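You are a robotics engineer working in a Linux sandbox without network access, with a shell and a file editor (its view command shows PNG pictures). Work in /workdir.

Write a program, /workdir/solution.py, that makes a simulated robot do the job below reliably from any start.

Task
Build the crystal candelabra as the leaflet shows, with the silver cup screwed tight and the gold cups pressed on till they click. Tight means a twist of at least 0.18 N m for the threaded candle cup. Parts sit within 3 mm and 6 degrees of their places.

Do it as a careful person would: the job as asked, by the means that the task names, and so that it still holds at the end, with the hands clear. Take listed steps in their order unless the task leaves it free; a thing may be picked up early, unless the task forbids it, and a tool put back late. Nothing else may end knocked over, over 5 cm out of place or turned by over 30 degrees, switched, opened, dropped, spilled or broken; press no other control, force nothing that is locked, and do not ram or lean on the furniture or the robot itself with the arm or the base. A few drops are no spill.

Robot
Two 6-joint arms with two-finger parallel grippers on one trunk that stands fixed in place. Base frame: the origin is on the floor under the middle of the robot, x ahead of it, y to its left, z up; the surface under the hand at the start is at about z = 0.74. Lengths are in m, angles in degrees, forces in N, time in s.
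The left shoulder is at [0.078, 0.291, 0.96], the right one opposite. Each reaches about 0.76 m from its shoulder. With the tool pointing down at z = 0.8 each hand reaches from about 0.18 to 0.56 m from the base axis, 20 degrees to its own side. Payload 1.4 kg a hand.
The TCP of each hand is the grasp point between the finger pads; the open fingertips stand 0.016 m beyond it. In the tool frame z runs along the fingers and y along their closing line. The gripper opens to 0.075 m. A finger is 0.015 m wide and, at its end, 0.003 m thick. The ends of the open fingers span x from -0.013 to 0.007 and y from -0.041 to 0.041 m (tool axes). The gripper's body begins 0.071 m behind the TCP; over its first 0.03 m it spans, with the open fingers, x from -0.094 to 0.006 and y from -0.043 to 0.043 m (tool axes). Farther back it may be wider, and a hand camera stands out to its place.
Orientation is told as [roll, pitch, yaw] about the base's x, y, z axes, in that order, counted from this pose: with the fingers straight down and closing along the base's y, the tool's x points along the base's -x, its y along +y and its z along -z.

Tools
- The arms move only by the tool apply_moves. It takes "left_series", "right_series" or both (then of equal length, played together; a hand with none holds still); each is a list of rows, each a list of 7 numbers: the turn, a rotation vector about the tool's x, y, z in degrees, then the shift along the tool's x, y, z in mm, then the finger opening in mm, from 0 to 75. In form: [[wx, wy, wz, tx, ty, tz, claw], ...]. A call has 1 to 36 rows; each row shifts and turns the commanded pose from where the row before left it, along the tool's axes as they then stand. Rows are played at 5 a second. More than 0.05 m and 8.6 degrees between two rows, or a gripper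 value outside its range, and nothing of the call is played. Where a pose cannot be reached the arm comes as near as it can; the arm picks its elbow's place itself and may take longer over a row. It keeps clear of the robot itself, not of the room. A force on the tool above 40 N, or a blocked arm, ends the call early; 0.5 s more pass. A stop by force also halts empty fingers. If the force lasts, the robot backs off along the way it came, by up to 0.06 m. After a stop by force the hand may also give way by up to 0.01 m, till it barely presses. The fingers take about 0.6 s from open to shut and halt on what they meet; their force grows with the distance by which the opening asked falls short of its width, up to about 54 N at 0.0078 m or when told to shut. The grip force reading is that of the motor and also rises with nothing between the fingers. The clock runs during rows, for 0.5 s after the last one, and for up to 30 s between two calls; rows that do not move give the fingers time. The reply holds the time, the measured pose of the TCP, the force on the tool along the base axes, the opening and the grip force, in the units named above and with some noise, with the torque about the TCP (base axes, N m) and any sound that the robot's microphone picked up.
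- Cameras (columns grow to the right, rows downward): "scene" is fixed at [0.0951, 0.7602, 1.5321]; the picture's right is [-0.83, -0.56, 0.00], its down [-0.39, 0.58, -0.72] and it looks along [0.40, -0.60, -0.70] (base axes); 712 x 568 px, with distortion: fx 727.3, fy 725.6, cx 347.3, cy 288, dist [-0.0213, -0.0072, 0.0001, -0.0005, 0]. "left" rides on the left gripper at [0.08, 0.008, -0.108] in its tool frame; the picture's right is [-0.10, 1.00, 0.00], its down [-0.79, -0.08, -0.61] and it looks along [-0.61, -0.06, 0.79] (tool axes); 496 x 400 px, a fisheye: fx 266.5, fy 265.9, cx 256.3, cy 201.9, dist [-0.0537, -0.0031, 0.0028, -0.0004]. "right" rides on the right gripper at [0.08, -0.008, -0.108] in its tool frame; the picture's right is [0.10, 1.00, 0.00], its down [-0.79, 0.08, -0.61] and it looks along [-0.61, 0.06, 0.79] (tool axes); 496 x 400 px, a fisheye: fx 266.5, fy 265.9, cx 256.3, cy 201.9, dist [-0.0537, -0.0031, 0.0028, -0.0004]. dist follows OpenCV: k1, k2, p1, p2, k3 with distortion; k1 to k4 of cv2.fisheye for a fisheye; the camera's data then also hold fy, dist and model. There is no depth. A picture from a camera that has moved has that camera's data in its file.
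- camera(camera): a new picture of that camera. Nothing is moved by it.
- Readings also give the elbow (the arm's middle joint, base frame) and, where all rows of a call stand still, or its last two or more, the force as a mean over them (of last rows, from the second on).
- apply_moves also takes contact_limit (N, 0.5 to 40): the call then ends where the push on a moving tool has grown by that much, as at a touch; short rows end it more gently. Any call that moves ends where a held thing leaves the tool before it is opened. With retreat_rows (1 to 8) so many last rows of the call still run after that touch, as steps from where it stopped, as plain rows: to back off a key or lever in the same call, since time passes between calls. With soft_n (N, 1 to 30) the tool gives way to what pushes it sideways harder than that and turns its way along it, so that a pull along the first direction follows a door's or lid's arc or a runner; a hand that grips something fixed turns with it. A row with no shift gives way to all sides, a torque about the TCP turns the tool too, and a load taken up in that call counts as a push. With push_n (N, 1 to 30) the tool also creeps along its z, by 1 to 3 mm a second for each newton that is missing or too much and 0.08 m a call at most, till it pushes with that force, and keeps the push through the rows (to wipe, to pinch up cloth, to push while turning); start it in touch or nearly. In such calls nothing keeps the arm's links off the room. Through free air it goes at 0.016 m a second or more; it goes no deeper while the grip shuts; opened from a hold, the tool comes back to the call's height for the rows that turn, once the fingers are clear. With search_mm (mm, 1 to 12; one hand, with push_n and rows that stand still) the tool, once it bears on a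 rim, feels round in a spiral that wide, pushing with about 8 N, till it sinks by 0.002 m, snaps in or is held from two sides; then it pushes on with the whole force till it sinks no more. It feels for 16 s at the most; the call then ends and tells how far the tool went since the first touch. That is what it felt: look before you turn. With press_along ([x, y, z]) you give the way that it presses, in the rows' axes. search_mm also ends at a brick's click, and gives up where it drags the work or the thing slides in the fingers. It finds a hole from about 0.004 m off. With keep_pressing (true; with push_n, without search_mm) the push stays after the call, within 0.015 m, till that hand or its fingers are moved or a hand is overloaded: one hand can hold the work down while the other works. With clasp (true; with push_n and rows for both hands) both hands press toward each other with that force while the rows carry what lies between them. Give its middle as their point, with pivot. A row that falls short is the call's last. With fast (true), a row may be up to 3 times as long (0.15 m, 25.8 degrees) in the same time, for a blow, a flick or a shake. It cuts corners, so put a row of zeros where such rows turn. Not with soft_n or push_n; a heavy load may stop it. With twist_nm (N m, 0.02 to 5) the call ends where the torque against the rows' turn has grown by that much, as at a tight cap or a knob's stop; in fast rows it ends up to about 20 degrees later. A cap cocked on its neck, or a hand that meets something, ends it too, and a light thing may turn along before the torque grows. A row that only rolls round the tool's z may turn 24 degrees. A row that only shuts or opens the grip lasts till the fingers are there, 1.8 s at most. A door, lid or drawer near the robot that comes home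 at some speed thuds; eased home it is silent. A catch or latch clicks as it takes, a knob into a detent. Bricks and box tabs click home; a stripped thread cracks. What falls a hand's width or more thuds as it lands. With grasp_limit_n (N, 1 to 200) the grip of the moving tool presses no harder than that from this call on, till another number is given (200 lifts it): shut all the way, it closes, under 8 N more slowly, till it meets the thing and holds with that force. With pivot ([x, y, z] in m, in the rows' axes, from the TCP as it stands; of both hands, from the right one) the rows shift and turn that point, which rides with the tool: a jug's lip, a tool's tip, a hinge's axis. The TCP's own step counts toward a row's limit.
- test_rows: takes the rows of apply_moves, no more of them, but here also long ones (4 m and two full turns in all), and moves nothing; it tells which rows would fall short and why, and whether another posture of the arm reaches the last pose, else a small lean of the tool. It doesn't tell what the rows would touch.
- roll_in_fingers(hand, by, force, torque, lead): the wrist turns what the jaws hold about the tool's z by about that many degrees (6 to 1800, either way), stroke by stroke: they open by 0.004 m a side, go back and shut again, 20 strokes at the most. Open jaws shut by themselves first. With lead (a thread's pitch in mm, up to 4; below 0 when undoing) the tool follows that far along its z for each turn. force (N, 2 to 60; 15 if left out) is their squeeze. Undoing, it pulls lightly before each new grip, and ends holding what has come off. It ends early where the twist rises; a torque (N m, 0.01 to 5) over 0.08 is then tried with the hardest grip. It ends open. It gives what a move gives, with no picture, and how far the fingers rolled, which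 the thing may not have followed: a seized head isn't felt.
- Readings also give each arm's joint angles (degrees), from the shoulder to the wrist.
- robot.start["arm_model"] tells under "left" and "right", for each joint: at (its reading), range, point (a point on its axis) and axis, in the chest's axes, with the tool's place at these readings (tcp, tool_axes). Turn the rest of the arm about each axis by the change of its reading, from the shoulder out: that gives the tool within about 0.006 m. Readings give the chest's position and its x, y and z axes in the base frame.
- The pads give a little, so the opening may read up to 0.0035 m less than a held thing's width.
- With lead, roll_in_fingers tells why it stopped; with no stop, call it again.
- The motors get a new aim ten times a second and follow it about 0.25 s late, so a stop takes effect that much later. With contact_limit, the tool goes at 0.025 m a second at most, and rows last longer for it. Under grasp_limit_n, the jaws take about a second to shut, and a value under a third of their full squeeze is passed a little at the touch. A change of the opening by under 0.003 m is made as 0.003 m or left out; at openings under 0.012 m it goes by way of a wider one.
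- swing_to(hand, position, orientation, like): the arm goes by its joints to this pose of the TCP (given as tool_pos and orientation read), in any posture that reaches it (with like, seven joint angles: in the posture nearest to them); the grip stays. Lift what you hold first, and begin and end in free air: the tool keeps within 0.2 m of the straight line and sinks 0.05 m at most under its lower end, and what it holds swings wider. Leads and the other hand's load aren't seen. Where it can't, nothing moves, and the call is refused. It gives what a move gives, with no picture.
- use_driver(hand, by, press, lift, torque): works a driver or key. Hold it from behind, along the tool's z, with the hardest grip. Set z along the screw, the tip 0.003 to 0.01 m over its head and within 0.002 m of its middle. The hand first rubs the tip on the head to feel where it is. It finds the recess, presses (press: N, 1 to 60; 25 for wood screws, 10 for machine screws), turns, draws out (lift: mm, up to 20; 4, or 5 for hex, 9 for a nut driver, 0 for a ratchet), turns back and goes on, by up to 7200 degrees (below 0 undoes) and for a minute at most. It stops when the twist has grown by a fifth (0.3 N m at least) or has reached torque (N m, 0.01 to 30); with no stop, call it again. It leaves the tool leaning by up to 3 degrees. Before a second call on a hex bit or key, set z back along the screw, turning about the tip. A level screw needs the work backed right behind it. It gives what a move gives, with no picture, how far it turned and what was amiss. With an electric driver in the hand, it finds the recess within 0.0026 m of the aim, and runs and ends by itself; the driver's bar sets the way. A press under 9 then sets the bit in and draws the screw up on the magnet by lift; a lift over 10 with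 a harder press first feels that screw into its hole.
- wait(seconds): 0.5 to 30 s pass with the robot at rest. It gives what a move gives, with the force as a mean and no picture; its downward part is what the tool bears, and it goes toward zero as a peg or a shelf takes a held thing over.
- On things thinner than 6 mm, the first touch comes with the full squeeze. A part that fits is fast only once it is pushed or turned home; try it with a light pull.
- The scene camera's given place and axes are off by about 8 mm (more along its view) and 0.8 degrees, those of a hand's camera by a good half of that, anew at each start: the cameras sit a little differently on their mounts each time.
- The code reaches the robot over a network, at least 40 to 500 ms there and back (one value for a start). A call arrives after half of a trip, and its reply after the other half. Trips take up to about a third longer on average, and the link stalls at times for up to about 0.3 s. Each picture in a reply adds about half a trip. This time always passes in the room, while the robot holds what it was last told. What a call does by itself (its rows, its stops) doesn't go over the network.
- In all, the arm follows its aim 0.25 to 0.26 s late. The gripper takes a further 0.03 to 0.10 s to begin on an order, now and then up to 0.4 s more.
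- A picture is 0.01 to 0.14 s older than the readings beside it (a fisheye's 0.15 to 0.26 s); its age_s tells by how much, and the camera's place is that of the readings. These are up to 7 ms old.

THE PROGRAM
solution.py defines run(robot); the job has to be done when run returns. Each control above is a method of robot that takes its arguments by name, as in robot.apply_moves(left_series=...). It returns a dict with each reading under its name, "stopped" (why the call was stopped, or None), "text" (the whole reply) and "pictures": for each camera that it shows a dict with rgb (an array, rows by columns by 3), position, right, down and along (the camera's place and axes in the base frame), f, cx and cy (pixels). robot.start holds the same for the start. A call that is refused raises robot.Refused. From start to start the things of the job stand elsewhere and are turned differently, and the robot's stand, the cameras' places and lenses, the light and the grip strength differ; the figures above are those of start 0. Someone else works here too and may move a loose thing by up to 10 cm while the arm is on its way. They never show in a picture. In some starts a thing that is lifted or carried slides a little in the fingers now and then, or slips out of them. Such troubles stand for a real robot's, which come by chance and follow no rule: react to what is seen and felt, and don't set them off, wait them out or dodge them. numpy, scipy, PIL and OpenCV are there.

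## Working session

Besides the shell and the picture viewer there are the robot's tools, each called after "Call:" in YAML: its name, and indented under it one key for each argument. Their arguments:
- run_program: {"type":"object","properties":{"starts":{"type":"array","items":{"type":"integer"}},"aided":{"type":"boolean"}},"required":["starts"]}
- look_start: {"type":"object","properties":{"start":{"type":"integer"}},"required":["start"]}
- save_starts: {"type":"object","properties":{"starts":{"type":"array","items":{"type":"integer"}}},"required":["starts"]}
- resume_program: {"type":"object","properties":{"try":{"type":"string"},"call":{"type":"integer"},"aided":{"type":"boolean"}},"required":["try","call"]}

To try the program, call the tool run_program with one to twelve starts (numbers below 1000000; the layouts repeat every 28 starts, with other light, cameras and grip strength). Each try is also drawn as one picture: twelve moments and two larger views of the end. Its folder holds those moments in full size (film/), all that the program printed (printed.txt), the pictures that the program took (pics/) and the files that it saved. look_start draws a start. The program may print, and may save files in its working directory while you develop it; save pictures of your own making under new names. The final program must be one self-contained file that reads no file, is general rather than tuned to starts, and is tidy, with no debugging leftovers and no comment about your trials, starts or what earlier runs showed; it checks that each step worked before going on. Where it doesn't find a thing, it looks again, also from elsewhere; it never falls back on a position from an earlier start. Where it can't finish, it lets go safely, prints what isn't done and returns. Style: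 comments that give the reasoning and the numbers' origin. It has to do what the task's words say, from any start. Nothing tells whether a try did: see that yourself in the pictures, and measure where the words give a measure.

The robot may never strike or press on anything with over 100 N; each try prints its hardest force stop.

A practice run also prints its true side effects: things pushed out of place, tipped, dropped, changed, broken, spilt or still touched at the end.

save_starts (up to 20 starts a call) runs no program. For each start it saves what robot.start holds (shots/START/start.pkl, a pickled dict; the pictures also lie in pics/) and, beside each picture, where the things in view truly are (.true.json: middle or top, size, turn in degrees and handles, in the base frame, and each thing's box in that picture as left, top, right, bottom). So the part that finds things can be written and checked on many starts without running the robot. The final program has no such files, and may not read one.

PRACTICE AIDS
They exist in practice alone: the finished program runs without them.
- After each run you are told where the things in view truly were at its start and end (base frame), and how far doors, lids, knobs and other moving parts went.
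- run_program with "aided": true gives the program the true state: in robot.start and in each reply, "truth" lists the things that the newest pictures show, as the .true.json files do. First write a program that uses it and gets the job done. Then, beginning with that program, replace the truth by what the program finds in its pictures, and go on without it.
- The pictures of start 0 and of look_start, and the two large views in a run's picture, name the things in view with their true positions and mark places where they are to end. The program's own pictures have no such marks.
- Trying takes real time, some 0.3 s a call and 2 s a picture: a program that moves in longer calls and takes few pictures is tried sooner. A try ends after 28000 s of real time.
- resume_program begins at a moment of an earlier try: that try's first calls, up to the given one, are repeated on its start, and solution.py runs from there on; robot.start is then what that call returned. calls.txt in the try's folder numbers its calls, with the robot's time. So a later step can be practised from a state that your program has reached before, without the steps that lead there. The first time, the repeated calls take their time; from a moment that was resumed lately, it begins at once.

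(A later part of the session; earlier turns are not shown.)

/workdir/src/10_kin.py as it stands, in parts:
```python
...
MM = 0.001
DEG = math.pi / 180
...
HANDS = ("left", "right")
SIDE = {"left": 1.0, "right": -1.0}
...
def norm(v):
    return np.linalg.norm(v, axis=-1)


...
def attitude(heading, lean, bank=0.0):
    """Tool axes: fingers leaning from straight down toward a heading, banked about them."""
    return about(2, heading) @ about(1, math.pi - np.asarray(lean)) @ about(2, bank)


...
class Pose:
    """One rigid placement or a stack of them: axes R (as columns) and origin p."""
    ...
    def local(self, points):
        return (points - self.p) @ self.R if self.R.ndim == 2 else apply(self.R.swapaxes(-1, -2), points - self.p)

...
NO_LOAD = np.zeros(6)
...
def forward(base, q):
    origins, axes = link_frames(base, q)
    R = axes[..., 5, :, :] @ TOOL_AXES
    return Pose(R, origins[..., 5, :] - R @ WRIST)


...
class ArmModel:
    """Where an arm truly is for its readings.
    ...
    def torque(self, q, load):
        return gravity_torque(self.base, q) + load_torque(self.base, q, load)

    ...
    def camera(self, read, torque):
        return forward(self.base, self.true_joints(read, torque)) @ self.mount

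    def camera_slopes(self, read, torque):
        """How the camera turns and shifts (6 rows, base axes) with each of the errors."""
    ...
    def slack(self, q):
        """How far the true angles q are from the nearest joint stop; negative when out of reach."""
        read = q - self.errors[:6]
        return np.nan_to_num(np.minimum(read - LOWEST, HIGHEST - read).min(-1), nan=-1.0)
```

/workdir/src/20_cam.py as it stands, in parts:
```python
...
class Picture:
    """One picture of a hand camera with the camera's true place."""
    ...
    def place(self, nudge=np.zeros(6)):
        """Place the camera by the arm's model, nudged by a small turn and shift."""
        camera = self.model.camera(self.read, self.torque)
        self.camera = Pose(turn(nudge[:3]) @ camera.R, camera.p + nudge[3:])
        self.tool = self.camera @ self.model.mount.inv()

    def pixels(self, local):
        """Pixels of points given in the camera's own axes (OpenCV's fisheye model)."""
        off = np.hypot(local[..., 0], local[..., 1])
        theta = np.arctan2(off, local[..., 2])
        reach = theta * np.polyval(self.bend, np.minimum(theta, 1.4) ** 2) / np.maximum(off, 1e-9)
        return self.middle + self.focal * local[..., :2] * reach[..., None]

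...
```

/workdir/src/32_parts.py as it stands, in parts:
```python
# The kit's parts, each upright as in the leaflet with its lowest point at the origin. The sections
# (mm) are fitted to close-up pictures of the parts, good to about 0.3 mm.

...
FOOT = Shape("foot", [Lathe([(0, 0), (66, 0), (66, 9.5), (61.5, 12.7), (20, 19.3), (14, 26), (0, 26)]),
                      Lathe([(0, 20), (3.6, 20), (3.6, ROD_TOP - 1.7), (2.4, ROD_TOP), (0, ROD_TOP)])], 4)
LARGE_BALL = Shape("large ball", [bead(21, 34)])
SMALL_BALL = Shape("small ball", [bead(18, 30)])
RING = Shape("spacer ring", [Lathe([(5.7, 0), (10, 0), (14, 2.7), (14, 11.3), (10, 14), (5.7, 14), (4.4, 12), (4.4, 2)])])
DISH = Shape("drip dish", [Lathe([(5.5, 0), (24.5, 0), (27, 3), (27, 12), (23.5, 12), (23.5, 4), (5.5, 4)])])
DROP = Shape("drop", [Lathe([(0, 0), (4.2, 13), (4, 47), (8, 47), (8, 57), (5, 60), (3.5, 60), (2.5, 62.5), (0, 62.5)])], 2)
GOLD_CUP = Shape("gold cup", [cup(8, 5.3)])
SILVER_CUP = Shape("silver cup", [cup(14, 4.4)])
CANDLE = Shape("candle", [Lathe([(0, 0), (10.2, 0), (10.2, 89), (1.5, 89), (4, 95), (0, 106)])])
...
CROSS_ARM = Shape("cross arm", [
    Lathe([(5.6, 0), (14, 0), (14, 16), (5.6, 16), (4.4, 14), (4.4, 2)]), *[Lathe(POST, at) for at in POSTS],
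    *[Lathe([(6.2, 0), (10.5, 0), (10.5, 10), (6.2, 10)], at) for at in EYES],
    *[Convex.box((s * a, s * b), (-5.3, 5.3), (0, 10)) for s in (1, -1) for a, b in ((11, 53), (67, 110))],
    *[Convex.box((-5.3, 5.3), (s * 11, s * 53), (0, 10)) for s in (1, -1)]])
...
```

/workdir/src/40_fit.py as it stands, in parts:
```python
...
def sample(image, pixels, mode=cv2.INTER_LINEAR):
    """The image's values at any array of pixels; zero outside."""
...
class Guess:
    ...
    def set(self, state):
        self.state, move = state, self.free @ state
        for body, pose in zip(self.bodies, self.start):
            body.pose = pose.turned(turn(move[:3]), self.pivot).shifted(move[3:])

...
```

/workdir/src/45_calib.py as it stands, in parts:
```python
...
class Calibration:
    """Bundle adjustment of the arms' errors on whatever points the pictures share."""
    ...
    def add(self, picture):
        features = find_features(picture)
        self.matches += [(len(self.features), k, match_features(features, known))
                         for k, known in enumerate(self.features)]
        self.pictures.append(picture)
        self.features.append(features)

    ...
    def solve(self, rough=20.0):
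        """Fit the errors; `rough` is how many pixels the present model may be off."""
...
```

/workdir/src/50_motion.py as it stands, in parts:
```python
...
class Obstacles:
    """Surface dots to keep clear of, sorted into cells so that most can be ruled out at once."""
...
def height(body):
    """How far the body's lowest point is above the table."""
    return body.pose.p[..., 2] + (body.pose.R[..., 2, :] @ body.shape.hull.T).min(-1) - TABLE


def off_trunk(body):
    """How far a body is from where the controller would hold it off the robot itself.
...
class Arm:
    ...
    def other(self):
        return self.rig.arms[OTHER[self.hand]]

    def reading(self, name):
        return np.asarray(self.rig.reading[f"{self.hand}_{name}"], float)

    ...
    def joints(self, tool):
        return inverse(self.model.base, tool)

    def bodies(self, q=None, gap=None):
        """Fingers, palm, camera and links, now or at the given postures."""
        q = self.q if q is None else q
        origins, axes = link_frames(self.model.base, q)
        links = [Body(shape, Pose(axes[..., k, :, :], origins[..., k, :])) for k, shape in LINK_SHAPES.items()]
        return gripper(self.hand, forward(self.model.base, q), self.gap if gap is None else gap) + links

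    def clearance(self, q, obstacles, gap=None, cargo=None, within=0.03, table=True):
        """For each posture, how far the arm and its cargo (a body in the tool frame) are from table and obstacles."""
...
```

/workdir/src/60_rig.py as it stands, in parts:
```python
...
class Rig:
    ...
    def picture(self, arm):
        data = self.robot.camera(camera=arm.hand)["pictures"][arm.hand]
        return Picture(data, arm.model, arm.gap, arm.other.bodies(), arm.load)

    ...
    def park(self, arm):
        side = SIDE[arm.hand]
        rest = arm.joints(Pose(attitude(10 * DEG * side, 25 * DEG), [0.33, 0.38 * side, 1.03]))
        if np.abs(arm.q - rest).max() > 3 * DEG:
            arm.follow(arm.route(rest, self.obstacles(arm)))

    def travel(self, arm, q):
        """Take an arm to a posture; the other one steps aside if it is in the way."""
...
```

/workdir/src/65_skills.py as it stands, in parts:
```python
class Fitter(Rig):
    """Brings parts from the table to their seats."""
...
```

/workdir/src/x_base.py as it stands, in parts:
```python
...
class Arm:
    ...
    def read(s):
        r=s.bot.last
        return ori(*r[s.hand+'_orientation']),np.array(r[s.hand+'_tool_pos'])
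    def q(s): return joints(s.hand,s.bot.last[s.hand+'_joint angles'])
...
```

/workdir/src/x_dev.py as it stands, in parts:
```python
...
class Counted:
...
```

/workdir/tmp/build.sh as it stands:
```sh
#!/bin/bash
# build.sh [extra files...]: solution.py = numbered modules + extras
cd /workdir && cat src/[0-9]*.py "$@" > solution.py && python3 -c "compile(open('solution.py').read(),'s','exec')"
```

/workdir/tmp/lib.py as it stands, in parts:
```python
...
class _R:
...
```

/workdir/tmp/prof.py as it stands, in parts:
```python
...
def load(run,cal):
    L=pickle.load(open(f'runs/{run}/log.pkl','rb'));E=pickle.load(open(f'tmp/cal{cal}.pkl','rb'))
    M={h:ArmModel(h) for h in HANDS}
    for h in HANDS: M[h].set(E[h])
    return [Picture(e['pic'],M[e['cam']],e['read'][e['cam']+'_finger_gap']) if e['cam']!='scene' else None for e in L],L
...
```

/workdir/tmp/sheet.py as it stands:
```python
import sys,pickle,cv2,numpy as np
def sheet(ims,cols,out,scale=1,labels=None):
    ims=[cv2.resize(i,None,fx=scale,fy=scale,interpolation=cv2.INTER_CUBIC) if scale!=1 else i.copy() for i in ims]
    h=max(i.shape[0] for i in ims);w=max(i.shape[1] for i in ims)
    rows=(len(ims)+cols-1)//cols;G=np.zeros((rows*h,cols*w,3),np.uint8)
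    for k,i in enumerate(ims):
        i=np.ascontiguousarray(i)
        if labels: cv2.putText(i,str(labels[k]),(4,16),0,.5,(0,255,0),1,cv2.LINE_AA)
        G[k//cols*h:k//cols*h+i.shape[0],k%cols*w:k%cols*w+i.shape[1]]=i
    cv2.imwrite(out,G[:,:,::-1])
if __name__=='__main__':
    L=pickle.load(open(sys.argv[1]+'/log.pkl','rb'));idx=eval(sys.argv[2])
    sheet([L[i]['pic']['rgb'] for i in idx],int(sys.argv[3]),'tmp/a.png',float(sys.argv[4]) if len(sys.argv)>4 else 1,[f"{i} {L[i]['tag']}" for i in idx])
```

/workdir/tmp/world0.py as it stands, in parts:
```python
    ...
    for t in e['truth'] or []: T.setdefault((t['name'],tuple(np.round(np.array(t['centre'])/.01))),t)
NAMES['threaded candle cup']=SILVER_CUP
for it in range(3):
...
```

View /workdir/runs/029_start0/film.png

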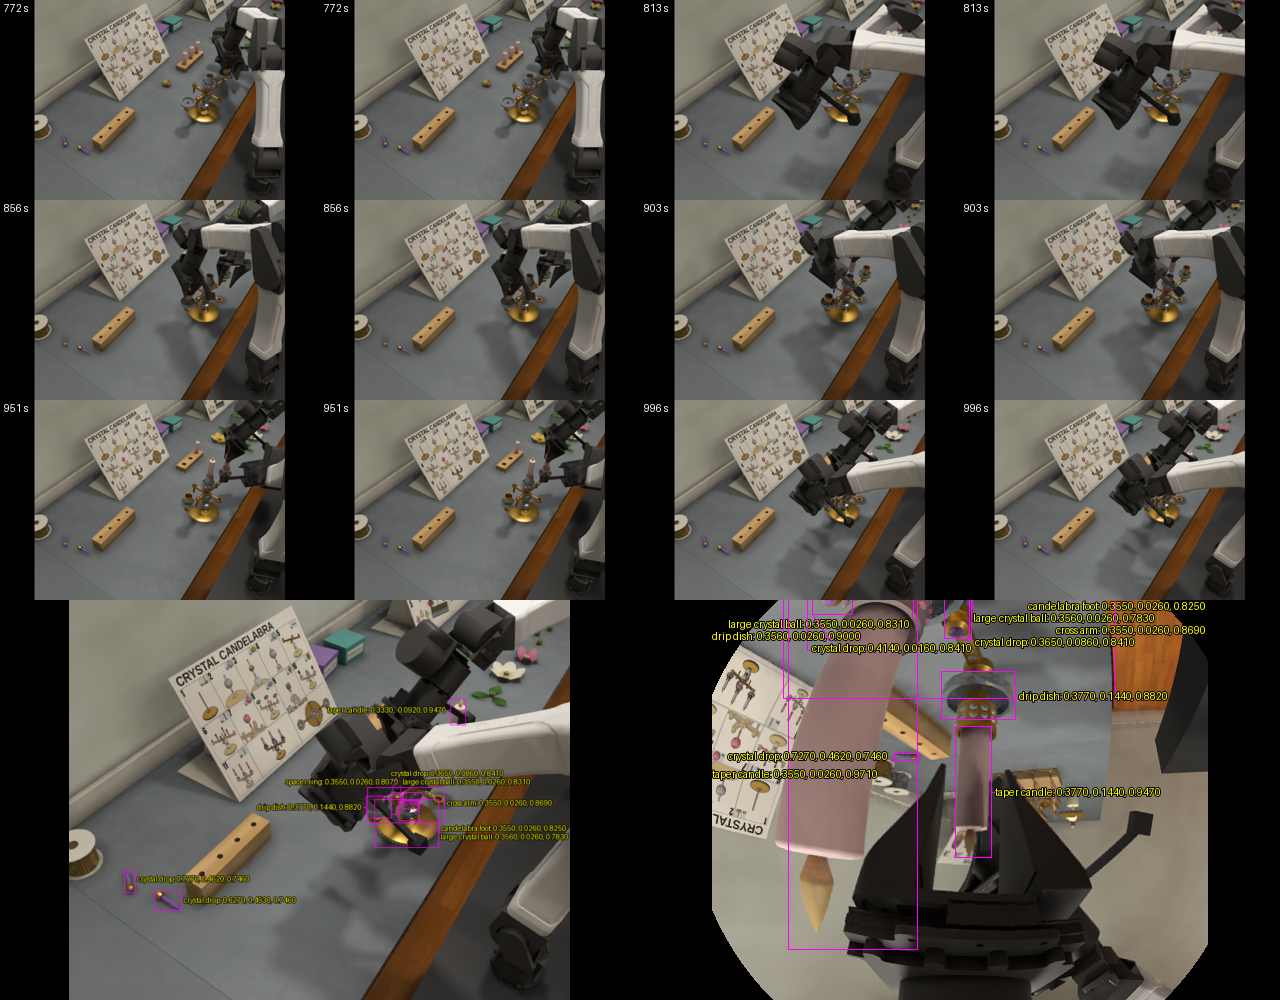

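```bash
cd /workdir/tmp; cat > poses.py <<'E'
from lib import *
S=[pickle.load(open(f'/workdir/shots/{s}/start.pkl','rb')) for s in range(28)]
for h in HANDS:
    P=np.array([s[h+'_tool_pos'] for s in S]);O=np.array([s[h+'_orientation'] for s in S]);print(h,P.min(0),P.max(0),O.min(0),O.max(0))
print([(s['pictures']['left']['rgb'].shape[:2],round(s['pictures']['left']['f'])) for s in S[:10]])
rig=Fitter(type('R',(),dict(start=S[0]))());arm=rig.arms['left'];arm.model.set(ArmModel.USUAL*0)
rnd=np.random.default_rng(0);N=40000
T=Pose(attitude(rnd.uniform(-80,70,N)*DEG,rnd.uniform(-35,45,N)*DEG,rnd.uniform(-70,70,N)*DEG),rnd.uniform([.22,-.12,.97],[.62,.6,1.08],(N,3)))
q=arm.joints(T);ok=(arm.model.slack(q)>8*DEG)&(q[:,2]>-60*DEG);q=q[ok]
B=arm.bodies(q,.075);ok=np.ones(len(q),bool)
for b in B[:4]+B[5:]:
    ok&=(height(b)>.215)&(off_trunk(b)>.03)&((b.pose.p[:,None]+b.shape.corners@b.pose.R.swapaxes(1,2))[...,0].max(1)<.61)
q=q[ok][:3000];print(len(q))
G=np.stack(np.meshgrid(np.arange(.2,.81,.04),np.arange(-.16,.63,.04),[.745]),-1).reshape(-1,3)
p=Picture(S[0]['pictures']['left'],arm.model,.075)
cams=forward(arm.model.base,q)@arm.model.mount;V=[];I=[]
for k in range(len(q)):
    l=cams[k].local(G);px=p.pixels(l);d=norm(l)
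    V.append(sample(p.free,px,cv2.INTER_NEAREST)*(l[:,2]>0)*(.36/d)**3)
    J=arm.model.camera_slopes(q[k],arm.model.torque(q[k],NO_LOAD))*ArmModel.SCATTER/np.r_[[.1*DEG]*3,[.6*MM]*3][:,None];I.append(J.T@J)
V=np.array(V);I=np.array(I);w=np.where(G[:,1]<0,.4,1)*np.where((G[:,0]>.66)&(G[:,1]<.2),.3,1)
def val(cov,H): return (np.log(cov+.5)@w)/w.sum()*30+np.linalg.slogdet(H)[1]*.5
pick=list(rnd.integers(len(q),size=14))
for it in range(4):
    for j in range(14):
        o=pick[:j]+pick[j+1:];pick[j]=int(np.argmax(val(V[o].sum(0)+V,np.eye(24)+I[o].sum(0)+I)))
Q=q[pick];cov=V[pick].sum(0).reshape(20,16);print(np.round(cov[::2,::2],1));print((V[pick]>0).sum(0).reshape(20,16)[::2,::2])
rest=arm.joints(Pose(attitude(10*DEG,25*DEG),[.33,.38,1.03]));D=cdist(np.r_[[rest],Q],np.r_[[rest],Q],'chebyshev');o=list(range(15))+[0]
for it in range(30):
    for i in range(1,14):
        for j in range(i+1,15):
            if D[o[i-1],o[j]]+D[o[i],o[j+1]]<D[o[i-1],o[i]]+D[o[j],o[j+1]]-1e-9: o[i:j+1]=o[i:j+1][::-1]
Q=Q[np.array(o[1:-1])-1];print([tuple(int(round(v)) for v in r/DEG) for r in Q]);print((forward(arm.model.base,Q)@arm.model.mount).p)
E
python3 poses.py
```

```text
left [0.23 0.08 0.96] [0.37 0.49 1.03] [-0.5 -0.6 -0.4] [0.6 0.3 0.4]
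right [ 0.25 -0.48  0.96] [ 0.36 -0.08  1.01] [-0.6 -0.4 -0.3] [0.5 0.5 0.3]
[((400, 496), 266), ((400, 496), 266), ((400, 496), 266), ((400, 496), 266), ((400, 496), 266), ((400, 496), 266), ((400, 496), 266), ((400, 496), 266), ((400, 496), 266), ((400, 496), 266)]
3000
[[1.1 2.  1.4 1.5 1.6 0.9 0.8 1. ]
 [2.5 2.9 3.1 2.6 2.1 1.5 1.7 1.4]
 [3.7 4.9 5.3 4.7 5.3 4.  2.3 2.1]
 [4.7 5.9 6.8 5.8 5.9 4.2 3.2 2.1]
 [4.9 6.9 7.7 7.2 5.8 4.1 3.2 1.8]
 [5.4 7.8 7.5 7.7 5.9 5.9 3.9 2.3]
 [6.1 8.  8.  6.5 6.7 6.  4.8 3.5]
 [5.2 7.2 9.5 7.8 7.4 5.7 4.3 3.2]
 [3.4 7.1 6.8 7.4 5.9 5.2 3.9 2.9]
 [2.6 3.7 3.5 3.  5.4 4.4 3.5 2.5]]
[[ 7  8  5  6  7  5  5  8]
 [ 8  9  9  7  7  6  9  9]
 [ 9 10 10  8 10 10  9 10]
 [ 9 10 11 10 10  9 10  9]
 [ 8 10 11 10  9  9 10  8]
 [ 8 10 10 11  9 13 12 10]
 [ 9 10 10  9 11 13 14 14]
 [ 8  9 10  9 11 12 13 13]
 [ 6  9  8  9  8 11 11 12]
 [ 6  6  6  6  8  9 10 10]]
[(-9, -10, 25, 68, 3, -22), (-34, 19, -6, 78, 33, -92), (-30, 33, -30, 72, 14, -106), (-25, 5, 16, 79, -25, -101), (29, 28, -20, 77, 3, -39), (-4, 22, -10, 78, 0, -26), (-19, 18, -7, 62, 3, 20), (-27, 30, -25, 77, -1, 37), (-7, 17, 4, 78, 24, 65), (2, 27, -20, 78, 0, 60), (33, 28, -22, 70, -23, 89), (33, 28, -22, 70, -23, 89), (37, 7, 10, 65, -36, 77), (41, -33, 41, 59, -23, 46)]
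[[ 0.18  0.24  1.07]
 [ 0.31  0.05  1.02]
 [ 0.42 -0.03  1.08]
 [ 0.27  0.05  1.11]
 [ 0.36  0.39  1.07]
 [ 0.31  0.24  1.08]
 [ 0.35  0.26  1.07]
 [ 0.39  0.22  1.08]
 [ 0.36  0.4   1.11]
 [ 0.4   0.42  1.09]
 [ 0.38  0.62  1.06]
 [ 0.38  0.62  1.06]
 [ 0.27  0.54  1.01]
 [ 0.11  0.43  1.02]]
```

```bash
cd /workdir; df -h . | tail -1; du -sh runs; cat > src/70_survey.py <<'E'

# Postures of the left arm (degrees; the right one mirrors them) from which its camera covers its half
# of the table. They were picked to tell as much as can be about the arm's errors, with the hand above
# z = 0.95 (the rod ends at 0.91) and short of the leaflet.
SURVEY = np.array([(-9, -10, 25, 68, 3, -22), (-34, 19, -6, 78, 33, -92), (-30, 33, -30, 72, 14, -106),
                   (-25, 5, 16, 79, -25, -101), (-40, 5, 25, 10, 15, -60), (29, 28, -20, 77, 3, -39),
                   (-4, 22, -10, 78, 0, -26), (-19, 18, -7, 62, 3, 20), (-27, 30, -25, 77, -1, 37),
                   (-45, 12, 5, 30, -5, 10), (-7, 17, 4, 78, 24, 65), (2, 27, -20, 78, 0, 60),
                   (33, 28, -22, 70, -23, 89), (37, 7, 10, 65, -36, 77), (41, -33, 41, 59, -23, 46),
                   (30, -15, 45, 10, -45, 50)]) * DEG


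def grid(*axes):
    return np.stack(np.meshgrid(*axes, indexing="ij"), -1)


class Surveyor(Fitter):
    def look_round(self):
        pictures = []
        for arm in self.arms.values():
            self.park(arm.other)
            arm.claw = 75 * MM
            for posture in SURVEY * np.where([1, 0, 0, 0, 1, 1], SIDE[arm.hand], 1):
                self.travel(arm, posture)
                pictures.append(self.picture(arm))
        self.park(arm)
        return pictures

    def first_look(self):
        # Until the table has been seen, anything may stand on it as high as the rod, or as the leaflet at the back.
        across = np.arange(-0.75, 0.75, 0.015)
        self.clutter = np.r_[grid(np.arange(0.2, 0.67, 0.015), across, [0.915]).reshape(-1, 3),
                             grid([0.66], across, np.arange(0.93, 1.1, 0.015)).reshape(-1, 3)]
        return self.look_round()
E
cat > tmp/t.py <<'E'
from lib import *
S=pickle.load(open('/workdir/shots/0/start.pkl','rb'))
rig=Surveyor(type('R',(),dict(start=S))());arm=rig.arms['left']
across = np.arange(-0.75, 0.75, 0.015)
o=Obstacles([grid(np.arange(0.2, 0.67, 0.015), across, [0.915]).reshape(-1, 3),grid([0.66], across, np.arange(0.93, 1.1, 0.015)).reshape(-1, 3)])
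T=forward(arm.model.base,SURVEY);print(np.c_[T.p,T.axis,(T@arm.model.mount).axis,arm.clearance(SURVEY,o,.075,within=.06)])
E
cd tmp; python3 t.py
```

```text
/dev/vda        252G  2.2G   79G   3% /
700M	runs
[[ 0.27  0.26  0.97  0.13  0.03 -0.99  0.7   0.11 -0.7   0.03]
 [ 0.38  0.15  0.98  0.29  0.46 -0.84  0.55  0.76 -0.33  0.03]
 [ 0.48  0.06  0.99  0.34  0.08 -0.94  0.43  0.64 -0.63  0.04]
 [ 0.25  0.09  0.99 -0.32 -0.32 -0.89 -0.11  0.29 -0.95  0.04]
 [ 0.42  0.01  0.98  0.73 -0.28 -0.62  0.99  0.07 -0.14  0.02]
 [ 0.4   0.47  0.97  0.05  0.09 -0.99  0.32  0.61 -0.72  0.04]
 [ 0.39  0.26  0.97  0.   -0.   -1.    0.59  0.17 -0.79  0.04]
 [ 0.43  0.2   0.98  0.29 -0.05 -0.95  0.65 -0.46 -0.61  0.03]
 [ 0.43  0.14  0.98  0.12 -0.08 -0.99  0.3  -0.63 -0.71  0.04]
 [ 0.38 -0.03  1.    0.42 -0.54 -0.73  0.51 -0.84 -0.16  0.05]
 [ 0.37  0.37  0.98 -0.09  0.42 -0.9   0.03 -0.21 -0.98  0.04]
 [ 0.45  0.35  0.98  0.09  0.   -1.    0.34 -0.55 -0.77  0.05]
 [ 0.45  0.53  0.99  0.4  -0.21 -0.89  0.53 -0.69 -0.49  0.04]
 [ 0.36  0.45  0.97  0.44 -0.4  -0.8   0.67 -0.69 -0.27  0.03]
 [ 0.23  0.4   0.97  0.53 -0.06 -0.85  0.92 -0.2  -0.35  0.03]
 [ 0.4   0.39  0.98  0.82 -0.34 -0.45  0.78 -0.6   0.13  0.02]]
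```

```bash
cd /workdir; cat > tmp/e14.py <<'E'
LOG=[]
def picture(self,arm):
    r=self.robot.camera(camera=arm.hand)
    LOG.append(dict(data=r['pictures'][arm.hand],hand=arm.hand,reading={k:v for k,v in self.reading.items() if k not in('pictures','truth')},truth=r.get('truth')))
Rig.picture=picture
def run(robot):
    rig=Surveyor(Counted(robot));rig.first_look()
    pickle.dump(LOG,open('survey.pkl','wb'))
E
tmp/build.sh src/x_dev.py tmp/e14.py
```

```text
(no output)
```

Call:
run_program:
  starts: [0,1,9,22]
  aided: true

```text
start 0: the program ran to its end; ended at 103 s after 67 calls; force stops 0; side effects: none; picture: runs/030_start0/film.png
truly, at the start (base frame, m): candelabra foot middle [0.593, 0.098, 0.825], turned 177.0 degrees; large crystal ball middle [0.558, 0.48, 0.757], turned 179.0 degrees; spacer ring middle [0.503, -0.009, 0.747], turned 154.0 degrees; large crystal ball middle [0.494, -0.072, 0.757], turned -54.0 degrees; cross arm middle [0.375, 0.275, 0.761], turned -90.0 degrees; small crystal ball middle [0.494, 0.473, 0.755], turned 12.0 degrees; drip dish middle [0.405, -0.082, 0.746], turned 130.0 degrees; drip dish middle [0.264, -0.048, 0.746], turned -59.0 degrees; drip dish middle [0.314, -0.134, 0.746], turned -173.0 degrees; taper candle middle [0.579, -0.202, 0.798], turned -92.0 degrees; taper candle middle [0.577, -0.263, 0.798], turned -92.0 degrees; taper candle middle [0.574, -0.325, 0.798], turned -92.0 degrees; crystal drop middle [0.505, 0.294, 0.746], turned -125.0 degrees; crystal drop middle [0.456, 0.045, 0.746], turned 74.0 degrees; crystal drop middle [0.727, 0.462, 0.746], turned -122.0 degrees; crystal drop middle [0.627, 0.453, 0.746], turned 91.0 degrees
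truly, at the end (base frame, m): candelabra foot middle [0.593, 0.098, 0.825], turned 177.0 degrees; large crystal ball middle [0.558, 0.48, 0.757], turned 179.0 degrees; spacer ring middle [0.503, -0.009, 0.747], turned 154.0 degrees; large crystal ball middle [0.494, -0.072, 0.757], turned -54.0 degrees; cross arm middle [0.375, 0.275, 0.761], turned -90.0 degrees; small crystal ball middle [0.494, 0.473, 0.755], turned 12.0 degrees; drip dish middle [0.405, -0.082, 0.746], turned 130.0 degrees; drip dish middle [0.264, -0.048, 0.746], turned -59.0 degrees; drip dish middle [0.314, -0.134, 0.746], turned -173.0 degrees; taper candle middle [0.579, -0.202, 0.798], turned -92.0 degrees; taper candle middle [0.577, -0.263, 0.798], turned -92.0 degrees; taper candle middle [0.574, -0.325, 0.798], turned -92.0 degrees; crystal drop middle [0.505, 0.294, 0.746], turned -125.0 degrees; crystal drop middle [0.456, 0.045, 0.746], turned 74.0 degrees; crystal drop middle [0.727, 0.462, 0.746], turned -122.0 degrees; crystal drop middle [0.627, 0.453, 0.746], turned 91.0 degrees

start 1: the program ran to its end; ended at 95 s after 67 calls; force stops 0; side effects: none; picture: runs/030_start1/film.png
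truly, at the start (base frame, m): candelabra foot middle [0.508, 0.027, 0.825], turned -95.0 degrees; large crystal ball middle [0.645, 0.146, 0.757], turned -31.0 degrees; spacer ring middle [0.353, -0.027, 0.747], turned 65.0 degrees; large crystal ball middle [0.397, 0.055, 0.757], turned 87.0 degrees; cross arm middle [0.366, 0.286, 0.761], turned 76.0 degrees; small crystal ball middle [0.515, 0.273, 0.755], turned -24.0 degrees; drip dish middle [0.54, -0.105, 0.746], turned 180.0 degrees; drip dish middle [0.418, -0.307, 0.746], turned 49.0 degrees; drip dish middle [0.329, -0.27, 0.746], turned 23.0 degrees; taper candle middle [0.64, -0.11, 0.798], turned -93.0 degrees; taper candle middle [0.637, -0.172, 0.798], turned -93.0 degrees; taper candle middle [0.634, -0.234, 0.798], turned -93.0 degrees; crystal drop middle [0.699, 0.472, 0.746], turned 75.0 degrees; crystal drop middle [0.646, 0.072, 0.746], turned -92.0 degrees; crystal drop middle [0.618, 0.47, 0.746], turned 40.0 degrees; crystal drop middle [0.558, 0.147, 0.746], turned 102.0 degrees
truly, at the end (base frame, m): candelabra foot middle [0.508, 0.027, 0.825], turned -95.0 degrees; large crystal ball middle [0.645, 0.146, 0.757], turned -31.0 degrees; spacer ring middle [0.353, -0.027, 0.747], turned 65.0 degrees; large crystal ball middle [0.397, 0.055, 0.757], turned 87.0 degrees; cross arm middle [0.366, 0.286, 0.761], turned 76.0 degrees; small crystal ball middle [0.515, 0.273, 0.755], turned -24.0 degrees; drip dish middle [0.54, -0.105, 0.746], turned 180.0 degrees; drip dish middle [0.418, -0.307, 0.746], turned 49.0 degrees; drip dish middle [0.329, -0.27, 0.746], turned 23.0 degrees; taper candle middle [0.64, -0.11, 0.798], turned -93.0 degrees; taper candle middle [0.637, -0.172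, 0.798], turned -93.0 degrees; taper candle middle [0.634, -0.234, 0.798], turned -93.0 degrees; crystal drop middle [0.699, 0.472, 0.746], turned 75.0 degrees; crystal drop middle [0.646, 0.072, 0.746], turned -92.0 degrees; crystal drop middle [0.618, 0.47, 0.746], turned 40.0 degrees; crystal drop middle [0.558, 0.147, 0.746], turned 102.0 degrees

start 9: the program ran to its end; ended at 96 s after 67 calls; force stops 0; side effects: none; picture: runs/030_start9/film.png
truly, at the start (base frame, m): candelabra foot middle [0.4, -0.113, 0.825], turned 88.0 degrees; large crystal ball middle [0.776, 0.164, 0.757], turned -175.0 degrees; spacer ring middle [0.563, 0.027, 0.747], turned 115.0 degrees; large crystal ball middle [0.481, 0.134, 0.757], turned 89.0 degrees; cross arm middle [0.352, 0.157, 0.761], turned 96.0 degrees; small crystal ball middle [0.662, 0.271, 0.755], turned -143.0 degrees; drip dish middle [0.605, -0.166, 0.746], turned -106.0 degrees; drip dish middle [0.446, -0.451, 0.746], turned 178.0 degrees; drip dish middle [0.468, -0.277, 0.746], turned -45.0 degrees; taper candle middle [0.576, -0.287, 0.798], turned -90.0 degrees; taper candle middle [0.576, -0.349, 0.798], turned -90.0 degrees; taper candle middle [0.577, -0.411, 0.798], turned -90.0 degrees; crystal drop middle [0.501, 0.28, 0.746], turned -169.0 degrees; crystal drop middle [0.479, 0.387, 0.746], turned 135.0 degrees; crystal drop middle [0.55, 0.208, 0.746], turned -160.0 degrees; crystal drop middle [0.649, -0.093, 0.746], turned 136.0 degrees
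truly, at the end (base frame, m): candelabra foot middle [0.4, -0.113, 0.825], turned 88.0 degrees; large crystal ball middle [0.776, 0.164, 0.757], turned -175.0 degrees; spacer ring middle [0.563, 0.027, 0.747], turned 115.0 degrees; large crystal ball middle [0.481, 0.134, 0.757], turned 89.0 degrees; cross arm middle [0.352, 0.157, 0.761], turned 96.0 degrees; small crystal ball middle [0.662, 0.271, 0.755], turned -143.0 degrees; drip dish middle [0.605, -0.166, 0.746], turned -106.0 degrees; drip dish middle [0.446, -0.451, 0.746], turned 178.0 degrees; drip dish middle [0.468, -0.277, 0.746], turned -45.0 degrees; taper candle middle [0.576, -0.287, 0.798], turned -90.0 degrees; taper candle middle [0.576, -0.349, 0.798], turned -90.0 degrees; taper candle middle [0.577, -0.411, 0.798], turned -90.0 degrees; crystal drop middle [0.501, 0.28, 0.746], turned -169.0 degrees; crystal drop middle [0.479, 0.387, 0.746], turned 135.0 degrees; crystal drop middle [0.55, 0.208, 0.746], turned -160.0 degrees; crystal drop middle [0.649, -0.093, 0.746], turned 136.0 degrees

start 22: the program ran to its end; ended at 85 s after 67 calls; force stops 0; side effects: none; picture: runs/030_start22/film.png
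truly, at the start (base frame, m): candelabra foot middle [0.509, 0.005, 0.825], turned -1.0 degrees; large crystal ball middle [0.744, 0.321, 0.757], turned 138.0 degrees; spacer ring middle [0.606, -0.081, 0.747], turned -91.0 degrees; large crystal ball middle [0.488, 0.481, 0.757], turned -171.0 degrees; cross arm middle [0.366, 0.267, 0.761], turned -82.0 degrees; small crystal ball middle [0.498, 0.17, 0.755], turned 175.0 degrees; drip dish middle [0.293, 0.027, 0.746], turned -95.0 degrees; drip dish middle [0.328, -0.393, 0.746], turned 78.0 degrees; drip dish middle [0.369, -0.195, 0.746], turned 96.0 degrees; taper candle middle [0.534, -0.276, 0.798], turned -79.0 degrees; taper candle middle [0.546, -0.337, 0.798], turned -79.0 degrees; taper candle middle [0.558, -0.397, 0.798], turned -79.0 degrees; crystal drop middle [0.665, 0.301, 0.746], turned 1.0 degrees; crystal drop middle [0.573, 0.456, 0.746], turned 92.0 degrees; crystal drop middle [0.395, -0.002, 0.746], turned 41.0 degrees; crystal drop middle [0.681, 0.196, 0.746], turned 20.0 degrees
truly, at the end (base frame, m): candelabra foot middle [0.509, 0.005, 0.825], turned -1.0 degrees; large crystal ball middle [0.744, 0.321, 0.757], turned 138.0 degrees; spacer ring middle [0.606, -0.081, 0.747], turned -91.0 degrees; large crystal ball middle [0.488, 0.481, 0.757], turned -171.0 degrees; cross arm middle [0.366, 0.267, 0.761], turned -82.0 degrees; small crystal ball middle [0.498, 0.17, 0.755], turned 175.0 degrees; drip dish middle [0.293, 0.027, 0.746], turned -95.0 degrees; drip dish middle [0.328, -0.393, 0.746], turned 78.0 degrees; drip dish middle [0.369, -0.195, 0.746], turned 96.0 degrees; taper candle middle [0.534, -0.276, 0.798], turned -79.0 degrees; taper candle middle [0.546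, -0.337, 0.798], turned -79.0 degrees; taper candle middle [0.558, -0.397, 0.798], turned -79.0 degrees; crystal drop middle [0.665, 0.301, 0.746], turned 1.0 degrees; crystal drop middle [0.573, 0.456, 0.746], turned 92.0 degrees; crystal drop middle [0.395, -0.002, 0.746], turned 41.0 degrees; crystal drop middle [0.681, 0.196, 0.746], turned 20.0 degrees
```

```bash
cd /workdir; ls runs | tail -4
```

```text
030_start0
030_start1
030_start22
030_start9
```

```bash
cd /workdir/tmp; cat > sv.py <<'E'
from lib import *
import os
from lib import _R
NAMES={'candelabra foot':FOOT,'large crystal ball':LARGE_BALL,'spacer ring':RING,'cross arm':CROSS_ARM,'small crystal ball':SMALL_BALL,'drip dish':DISH,'taper candle':CANDLE,'crystal drop':DROP,'threaded candle cup':SILVER_CUP,'push-on candle cup':GOLD_CUP}
def survey(s,calibrated=True):
    """rig, pictures, truth of the saved survey of a start"""
    f=sorted(glob.glob(f'/workdir/runs/*_start{s}/survey.pkl'))[0];L=pickle.load(open(f,'rb'))
    rig=Surveyor(_R(L[0]['reading']));P=[];T={}
    c=f.replace('survey','cal');known=calibrated and os.path.exists(c)
    if known:
        E,N=pickle.load(open(c,'rb'))
        for h in HANDS: rig.arms[h].model.set(E[h])
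    for e in L:
        rig.reading=e['reading'];a=rig.arms[e['hand']];P.append(Picture(e['data'],a.model,a.gap,a.other.bodies()))
        for t in e['truth'] or []: T[(t['name'],tuple(np.round(np.array(t['centre'])/.004)))]=t
    if known:
        for p,n in zip(P,N): p.place(n)
    elif calibrated:
        t=time.time();cal=Calibration({h:a.model for h,a in rig.arms.items()})
        for p in P: cal.add(p)
        r=cal.solve();print('calibrated',s,round(r,2),len(cal.points),cal.support.astype(int),round(time.time()-t,1))
        pickle.dump(({h:a.model.errors for h,a in rig.arms.items()},cal.nudges),open(c,'wb'))
    return rig,P,list(T.values())
E
cat > t.py <<'E'
from sv import *
ims=[]
for s in (0,1,9,22):
    rig,P,T=survey(s);print({t['name'] for t in T}-set(NAMES),len(T))
    G=grid(np.arange(.9,.15,-.0015),np.arange(.66,-.66,-.0015),[.745])[:,:,0];S=[]
    for p in P:
        l=p.camera.local(G);px=p.pixels(l);ok=sample(p.free,px,cv2.INTER_NEAREST)>0
        c=sample(p.rgb,px).astype('f4');c/=np.median(c[ok&(G[...,0]<.7)&(G[...,0]>.22)],0)
        S.append(np.where((ok&(norm(l)<.56))[...,None],c,np.nan))
    S=np.sort(np.array(S),0);n=np.isfinite(S).sum(0);M=np.take_along_axis(S,(np.maximum(n-1,0)//2)[None],0)[0]
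    ims.append(np.clip(np.nan_to_num(M)*110,0,255).astype('u1'))
sheet(ims,2,'a.png')
E
rm -f a.png; time python3 t.py
```

```text
calibrated 0 0.22 658 [130 292 423  17 437   9 266 208 180 388  84  67 116 170 113 239  82 233 333   0 403   8 178 160 177 364 101  18 131 162 117 237] 24.3
set() 17
calibrated 1 0.24 553 [ 76 361 343  75 370  24 188 228 214 280 108  42 184 185 171 296 133 133 160   5 410   9 145 140  47 344  24   9  71 148  80 179] 23.5
set() 16
calibrated 9 0.22 580 [135 198 312   0 447   0 243 208 120 431  49  43  65 136  84 186  49 237 273   7 336   2 150 177 200 250 110  43 141 131 134 210] 20.2
set() 16
calibrated 22 0.23 629 [152 150 229   4 427   4 217 182  58 390   6  29  60 132  89 193  84 362 371  22 416  37 222 260 280 315 135  69 166 194 175 292] 24.7
set() 16
real	1m40.918s
user	2m57.949s
sys	0m1.351s
```

View /workdir/tmp/a.png

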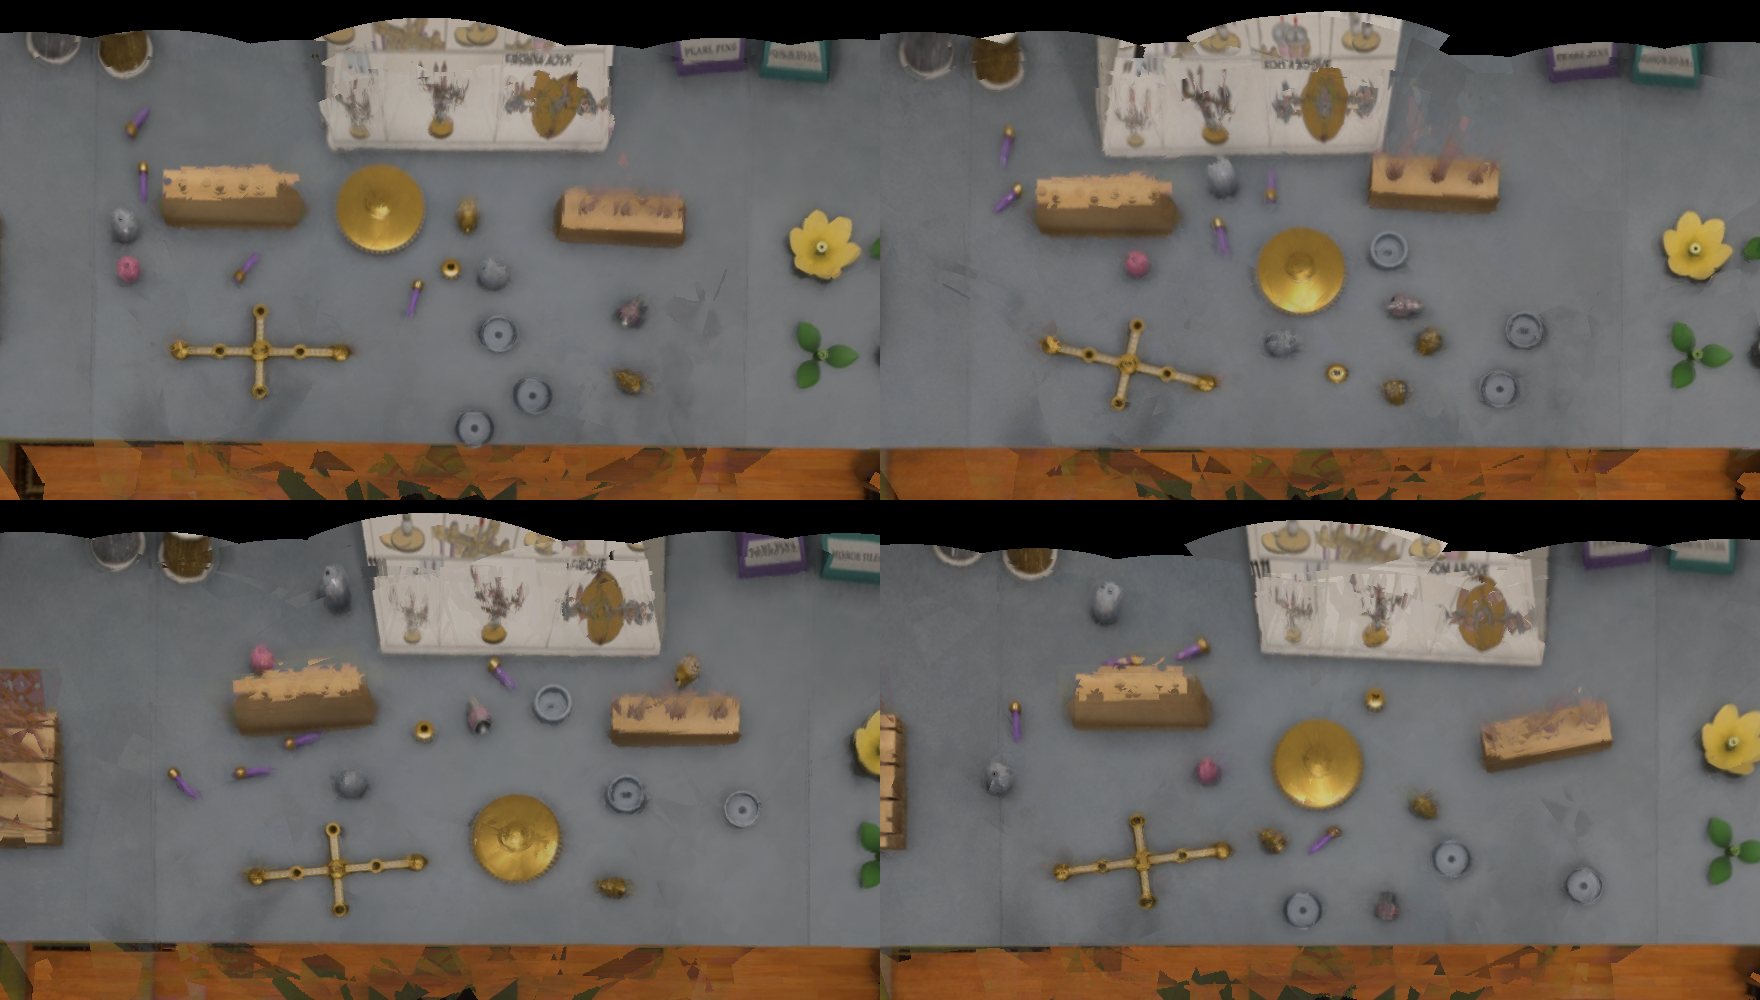

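```bash
cd /workdir/tmp; cat > t.py <<'E'
from sv import *
rig,P,T=survey(22);arm=rig.arms['left'];arm.model.set(ArmModel.USUAL*0)
rnd=np.random.default_rng(0);N=200000
X=Pose(attitude(rnd.uniform(-90,70,N)*DEG,rnd.uniform(0,70,N)*DEG,rnd.uniform(-150,150,N)*DEG),rnd.uniform([.45,-.12,.96],[.7,.6,1.08],(N,3)))
q=arm.joints(X);ok=(arm.model.slack(q)>4*DEG)&(q[:,2]>-62*DEG);q=q[ok]
B=arm.bodies(q,.075);ok=np.ones(len(q),bool)
for b in B[:4]+B[5:]:
    ok&=(height(b)>.2)&((b.pose.p[:,None]+b.shape.corners@b.pose.R.swapaxes(1,2))[...,0].max(1)<.69)
q=q[ok];cams=forward(arm.model.base,q)@arm.model.mount;p=P[0]
for y,sg in ((.42,1),(.25,-1),(.3,1),(.1,1),(.1,-1)):
    G=np.array([[.62,y-.07,.745],[.62,y+.07,.745],[.75,y,.745],[.55,y,.745]])
    see=np.all([sample(p.free,p.pixels(cams.local(g+0*cams.p)),cv2.INTER_NEAREST)>0 for g in G],0)&(q[:,5]*sg>0)
    k=np.argmax(see*10+cams.p[:,0]-.4*np.abs(cams.p[:,1]-y));print(y,see[k],tuple(int(round(v)) for v in q[k]/DEG),cams.p[k],forward(arm.model.base,q[k]).p)
rig,P,T=survey(22,False);cal=Calibration({h:a.model for h,a in rig.arms.items()})
for p in P: cal.add(p)
cal.solve();Z=cal.points;L=Z[(np.abs(Z[:,1]+.1)<.25)&(Z[:,0]>.66)&(Z[:,2]>.76)]
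for z in np.arange(.76,1.1,.04):
    k=(L[:,2]>z)&(L[:,2]<z+.04)
    if k.any(): print(round(z,2),k.sum(),np.percentile(L[k,0],[0,50,100]),np.percentile(L[k,1],[0,100]))
E
python3 t.py
```

```text
0.42 True (1, 44, -39, 56, -1, 110) [0.62 0.42 1.09] [0.64 0.34 0.98]
0.25 True (8, 49, -48, 67, -1, -114) [0.63 0.26 1.08] [0.63 0.34 0.97]
0.3 True (-13, 46, -42, 67, 9, 113) [0.62 0.29 1.1 ] [0.61 0.24 0.98]
0.1 True (-29, 51, -52, 48, -2, 110) [0.64 0.11 1.13] [0.64 0.02 1.03]
0.1 True (-1, 42, -33, 55, -8, -114) [0.6  0.17 1.09] [0.62 0.23 0.97]
0.76 92 [0.67 0.69 0.7 ] [-0.3   0.07]
0.8 95 [0.7  0.71 0.73] [-0.32  0.08]
0.84 136 [0.72 0.73 0.76] [-0.32  0.08]
0.88 75 [0.74 0.76 0.78] [-0.32  0.07]
0.92 36 [0.77 0.78 0.8 ] [-0.31  0.04]
0.96 90 [0.79 0.81 0.82] [-0.24  0.08]
1.0 2 [0.81 0.82 0.82] [-0.11  0.07]
```

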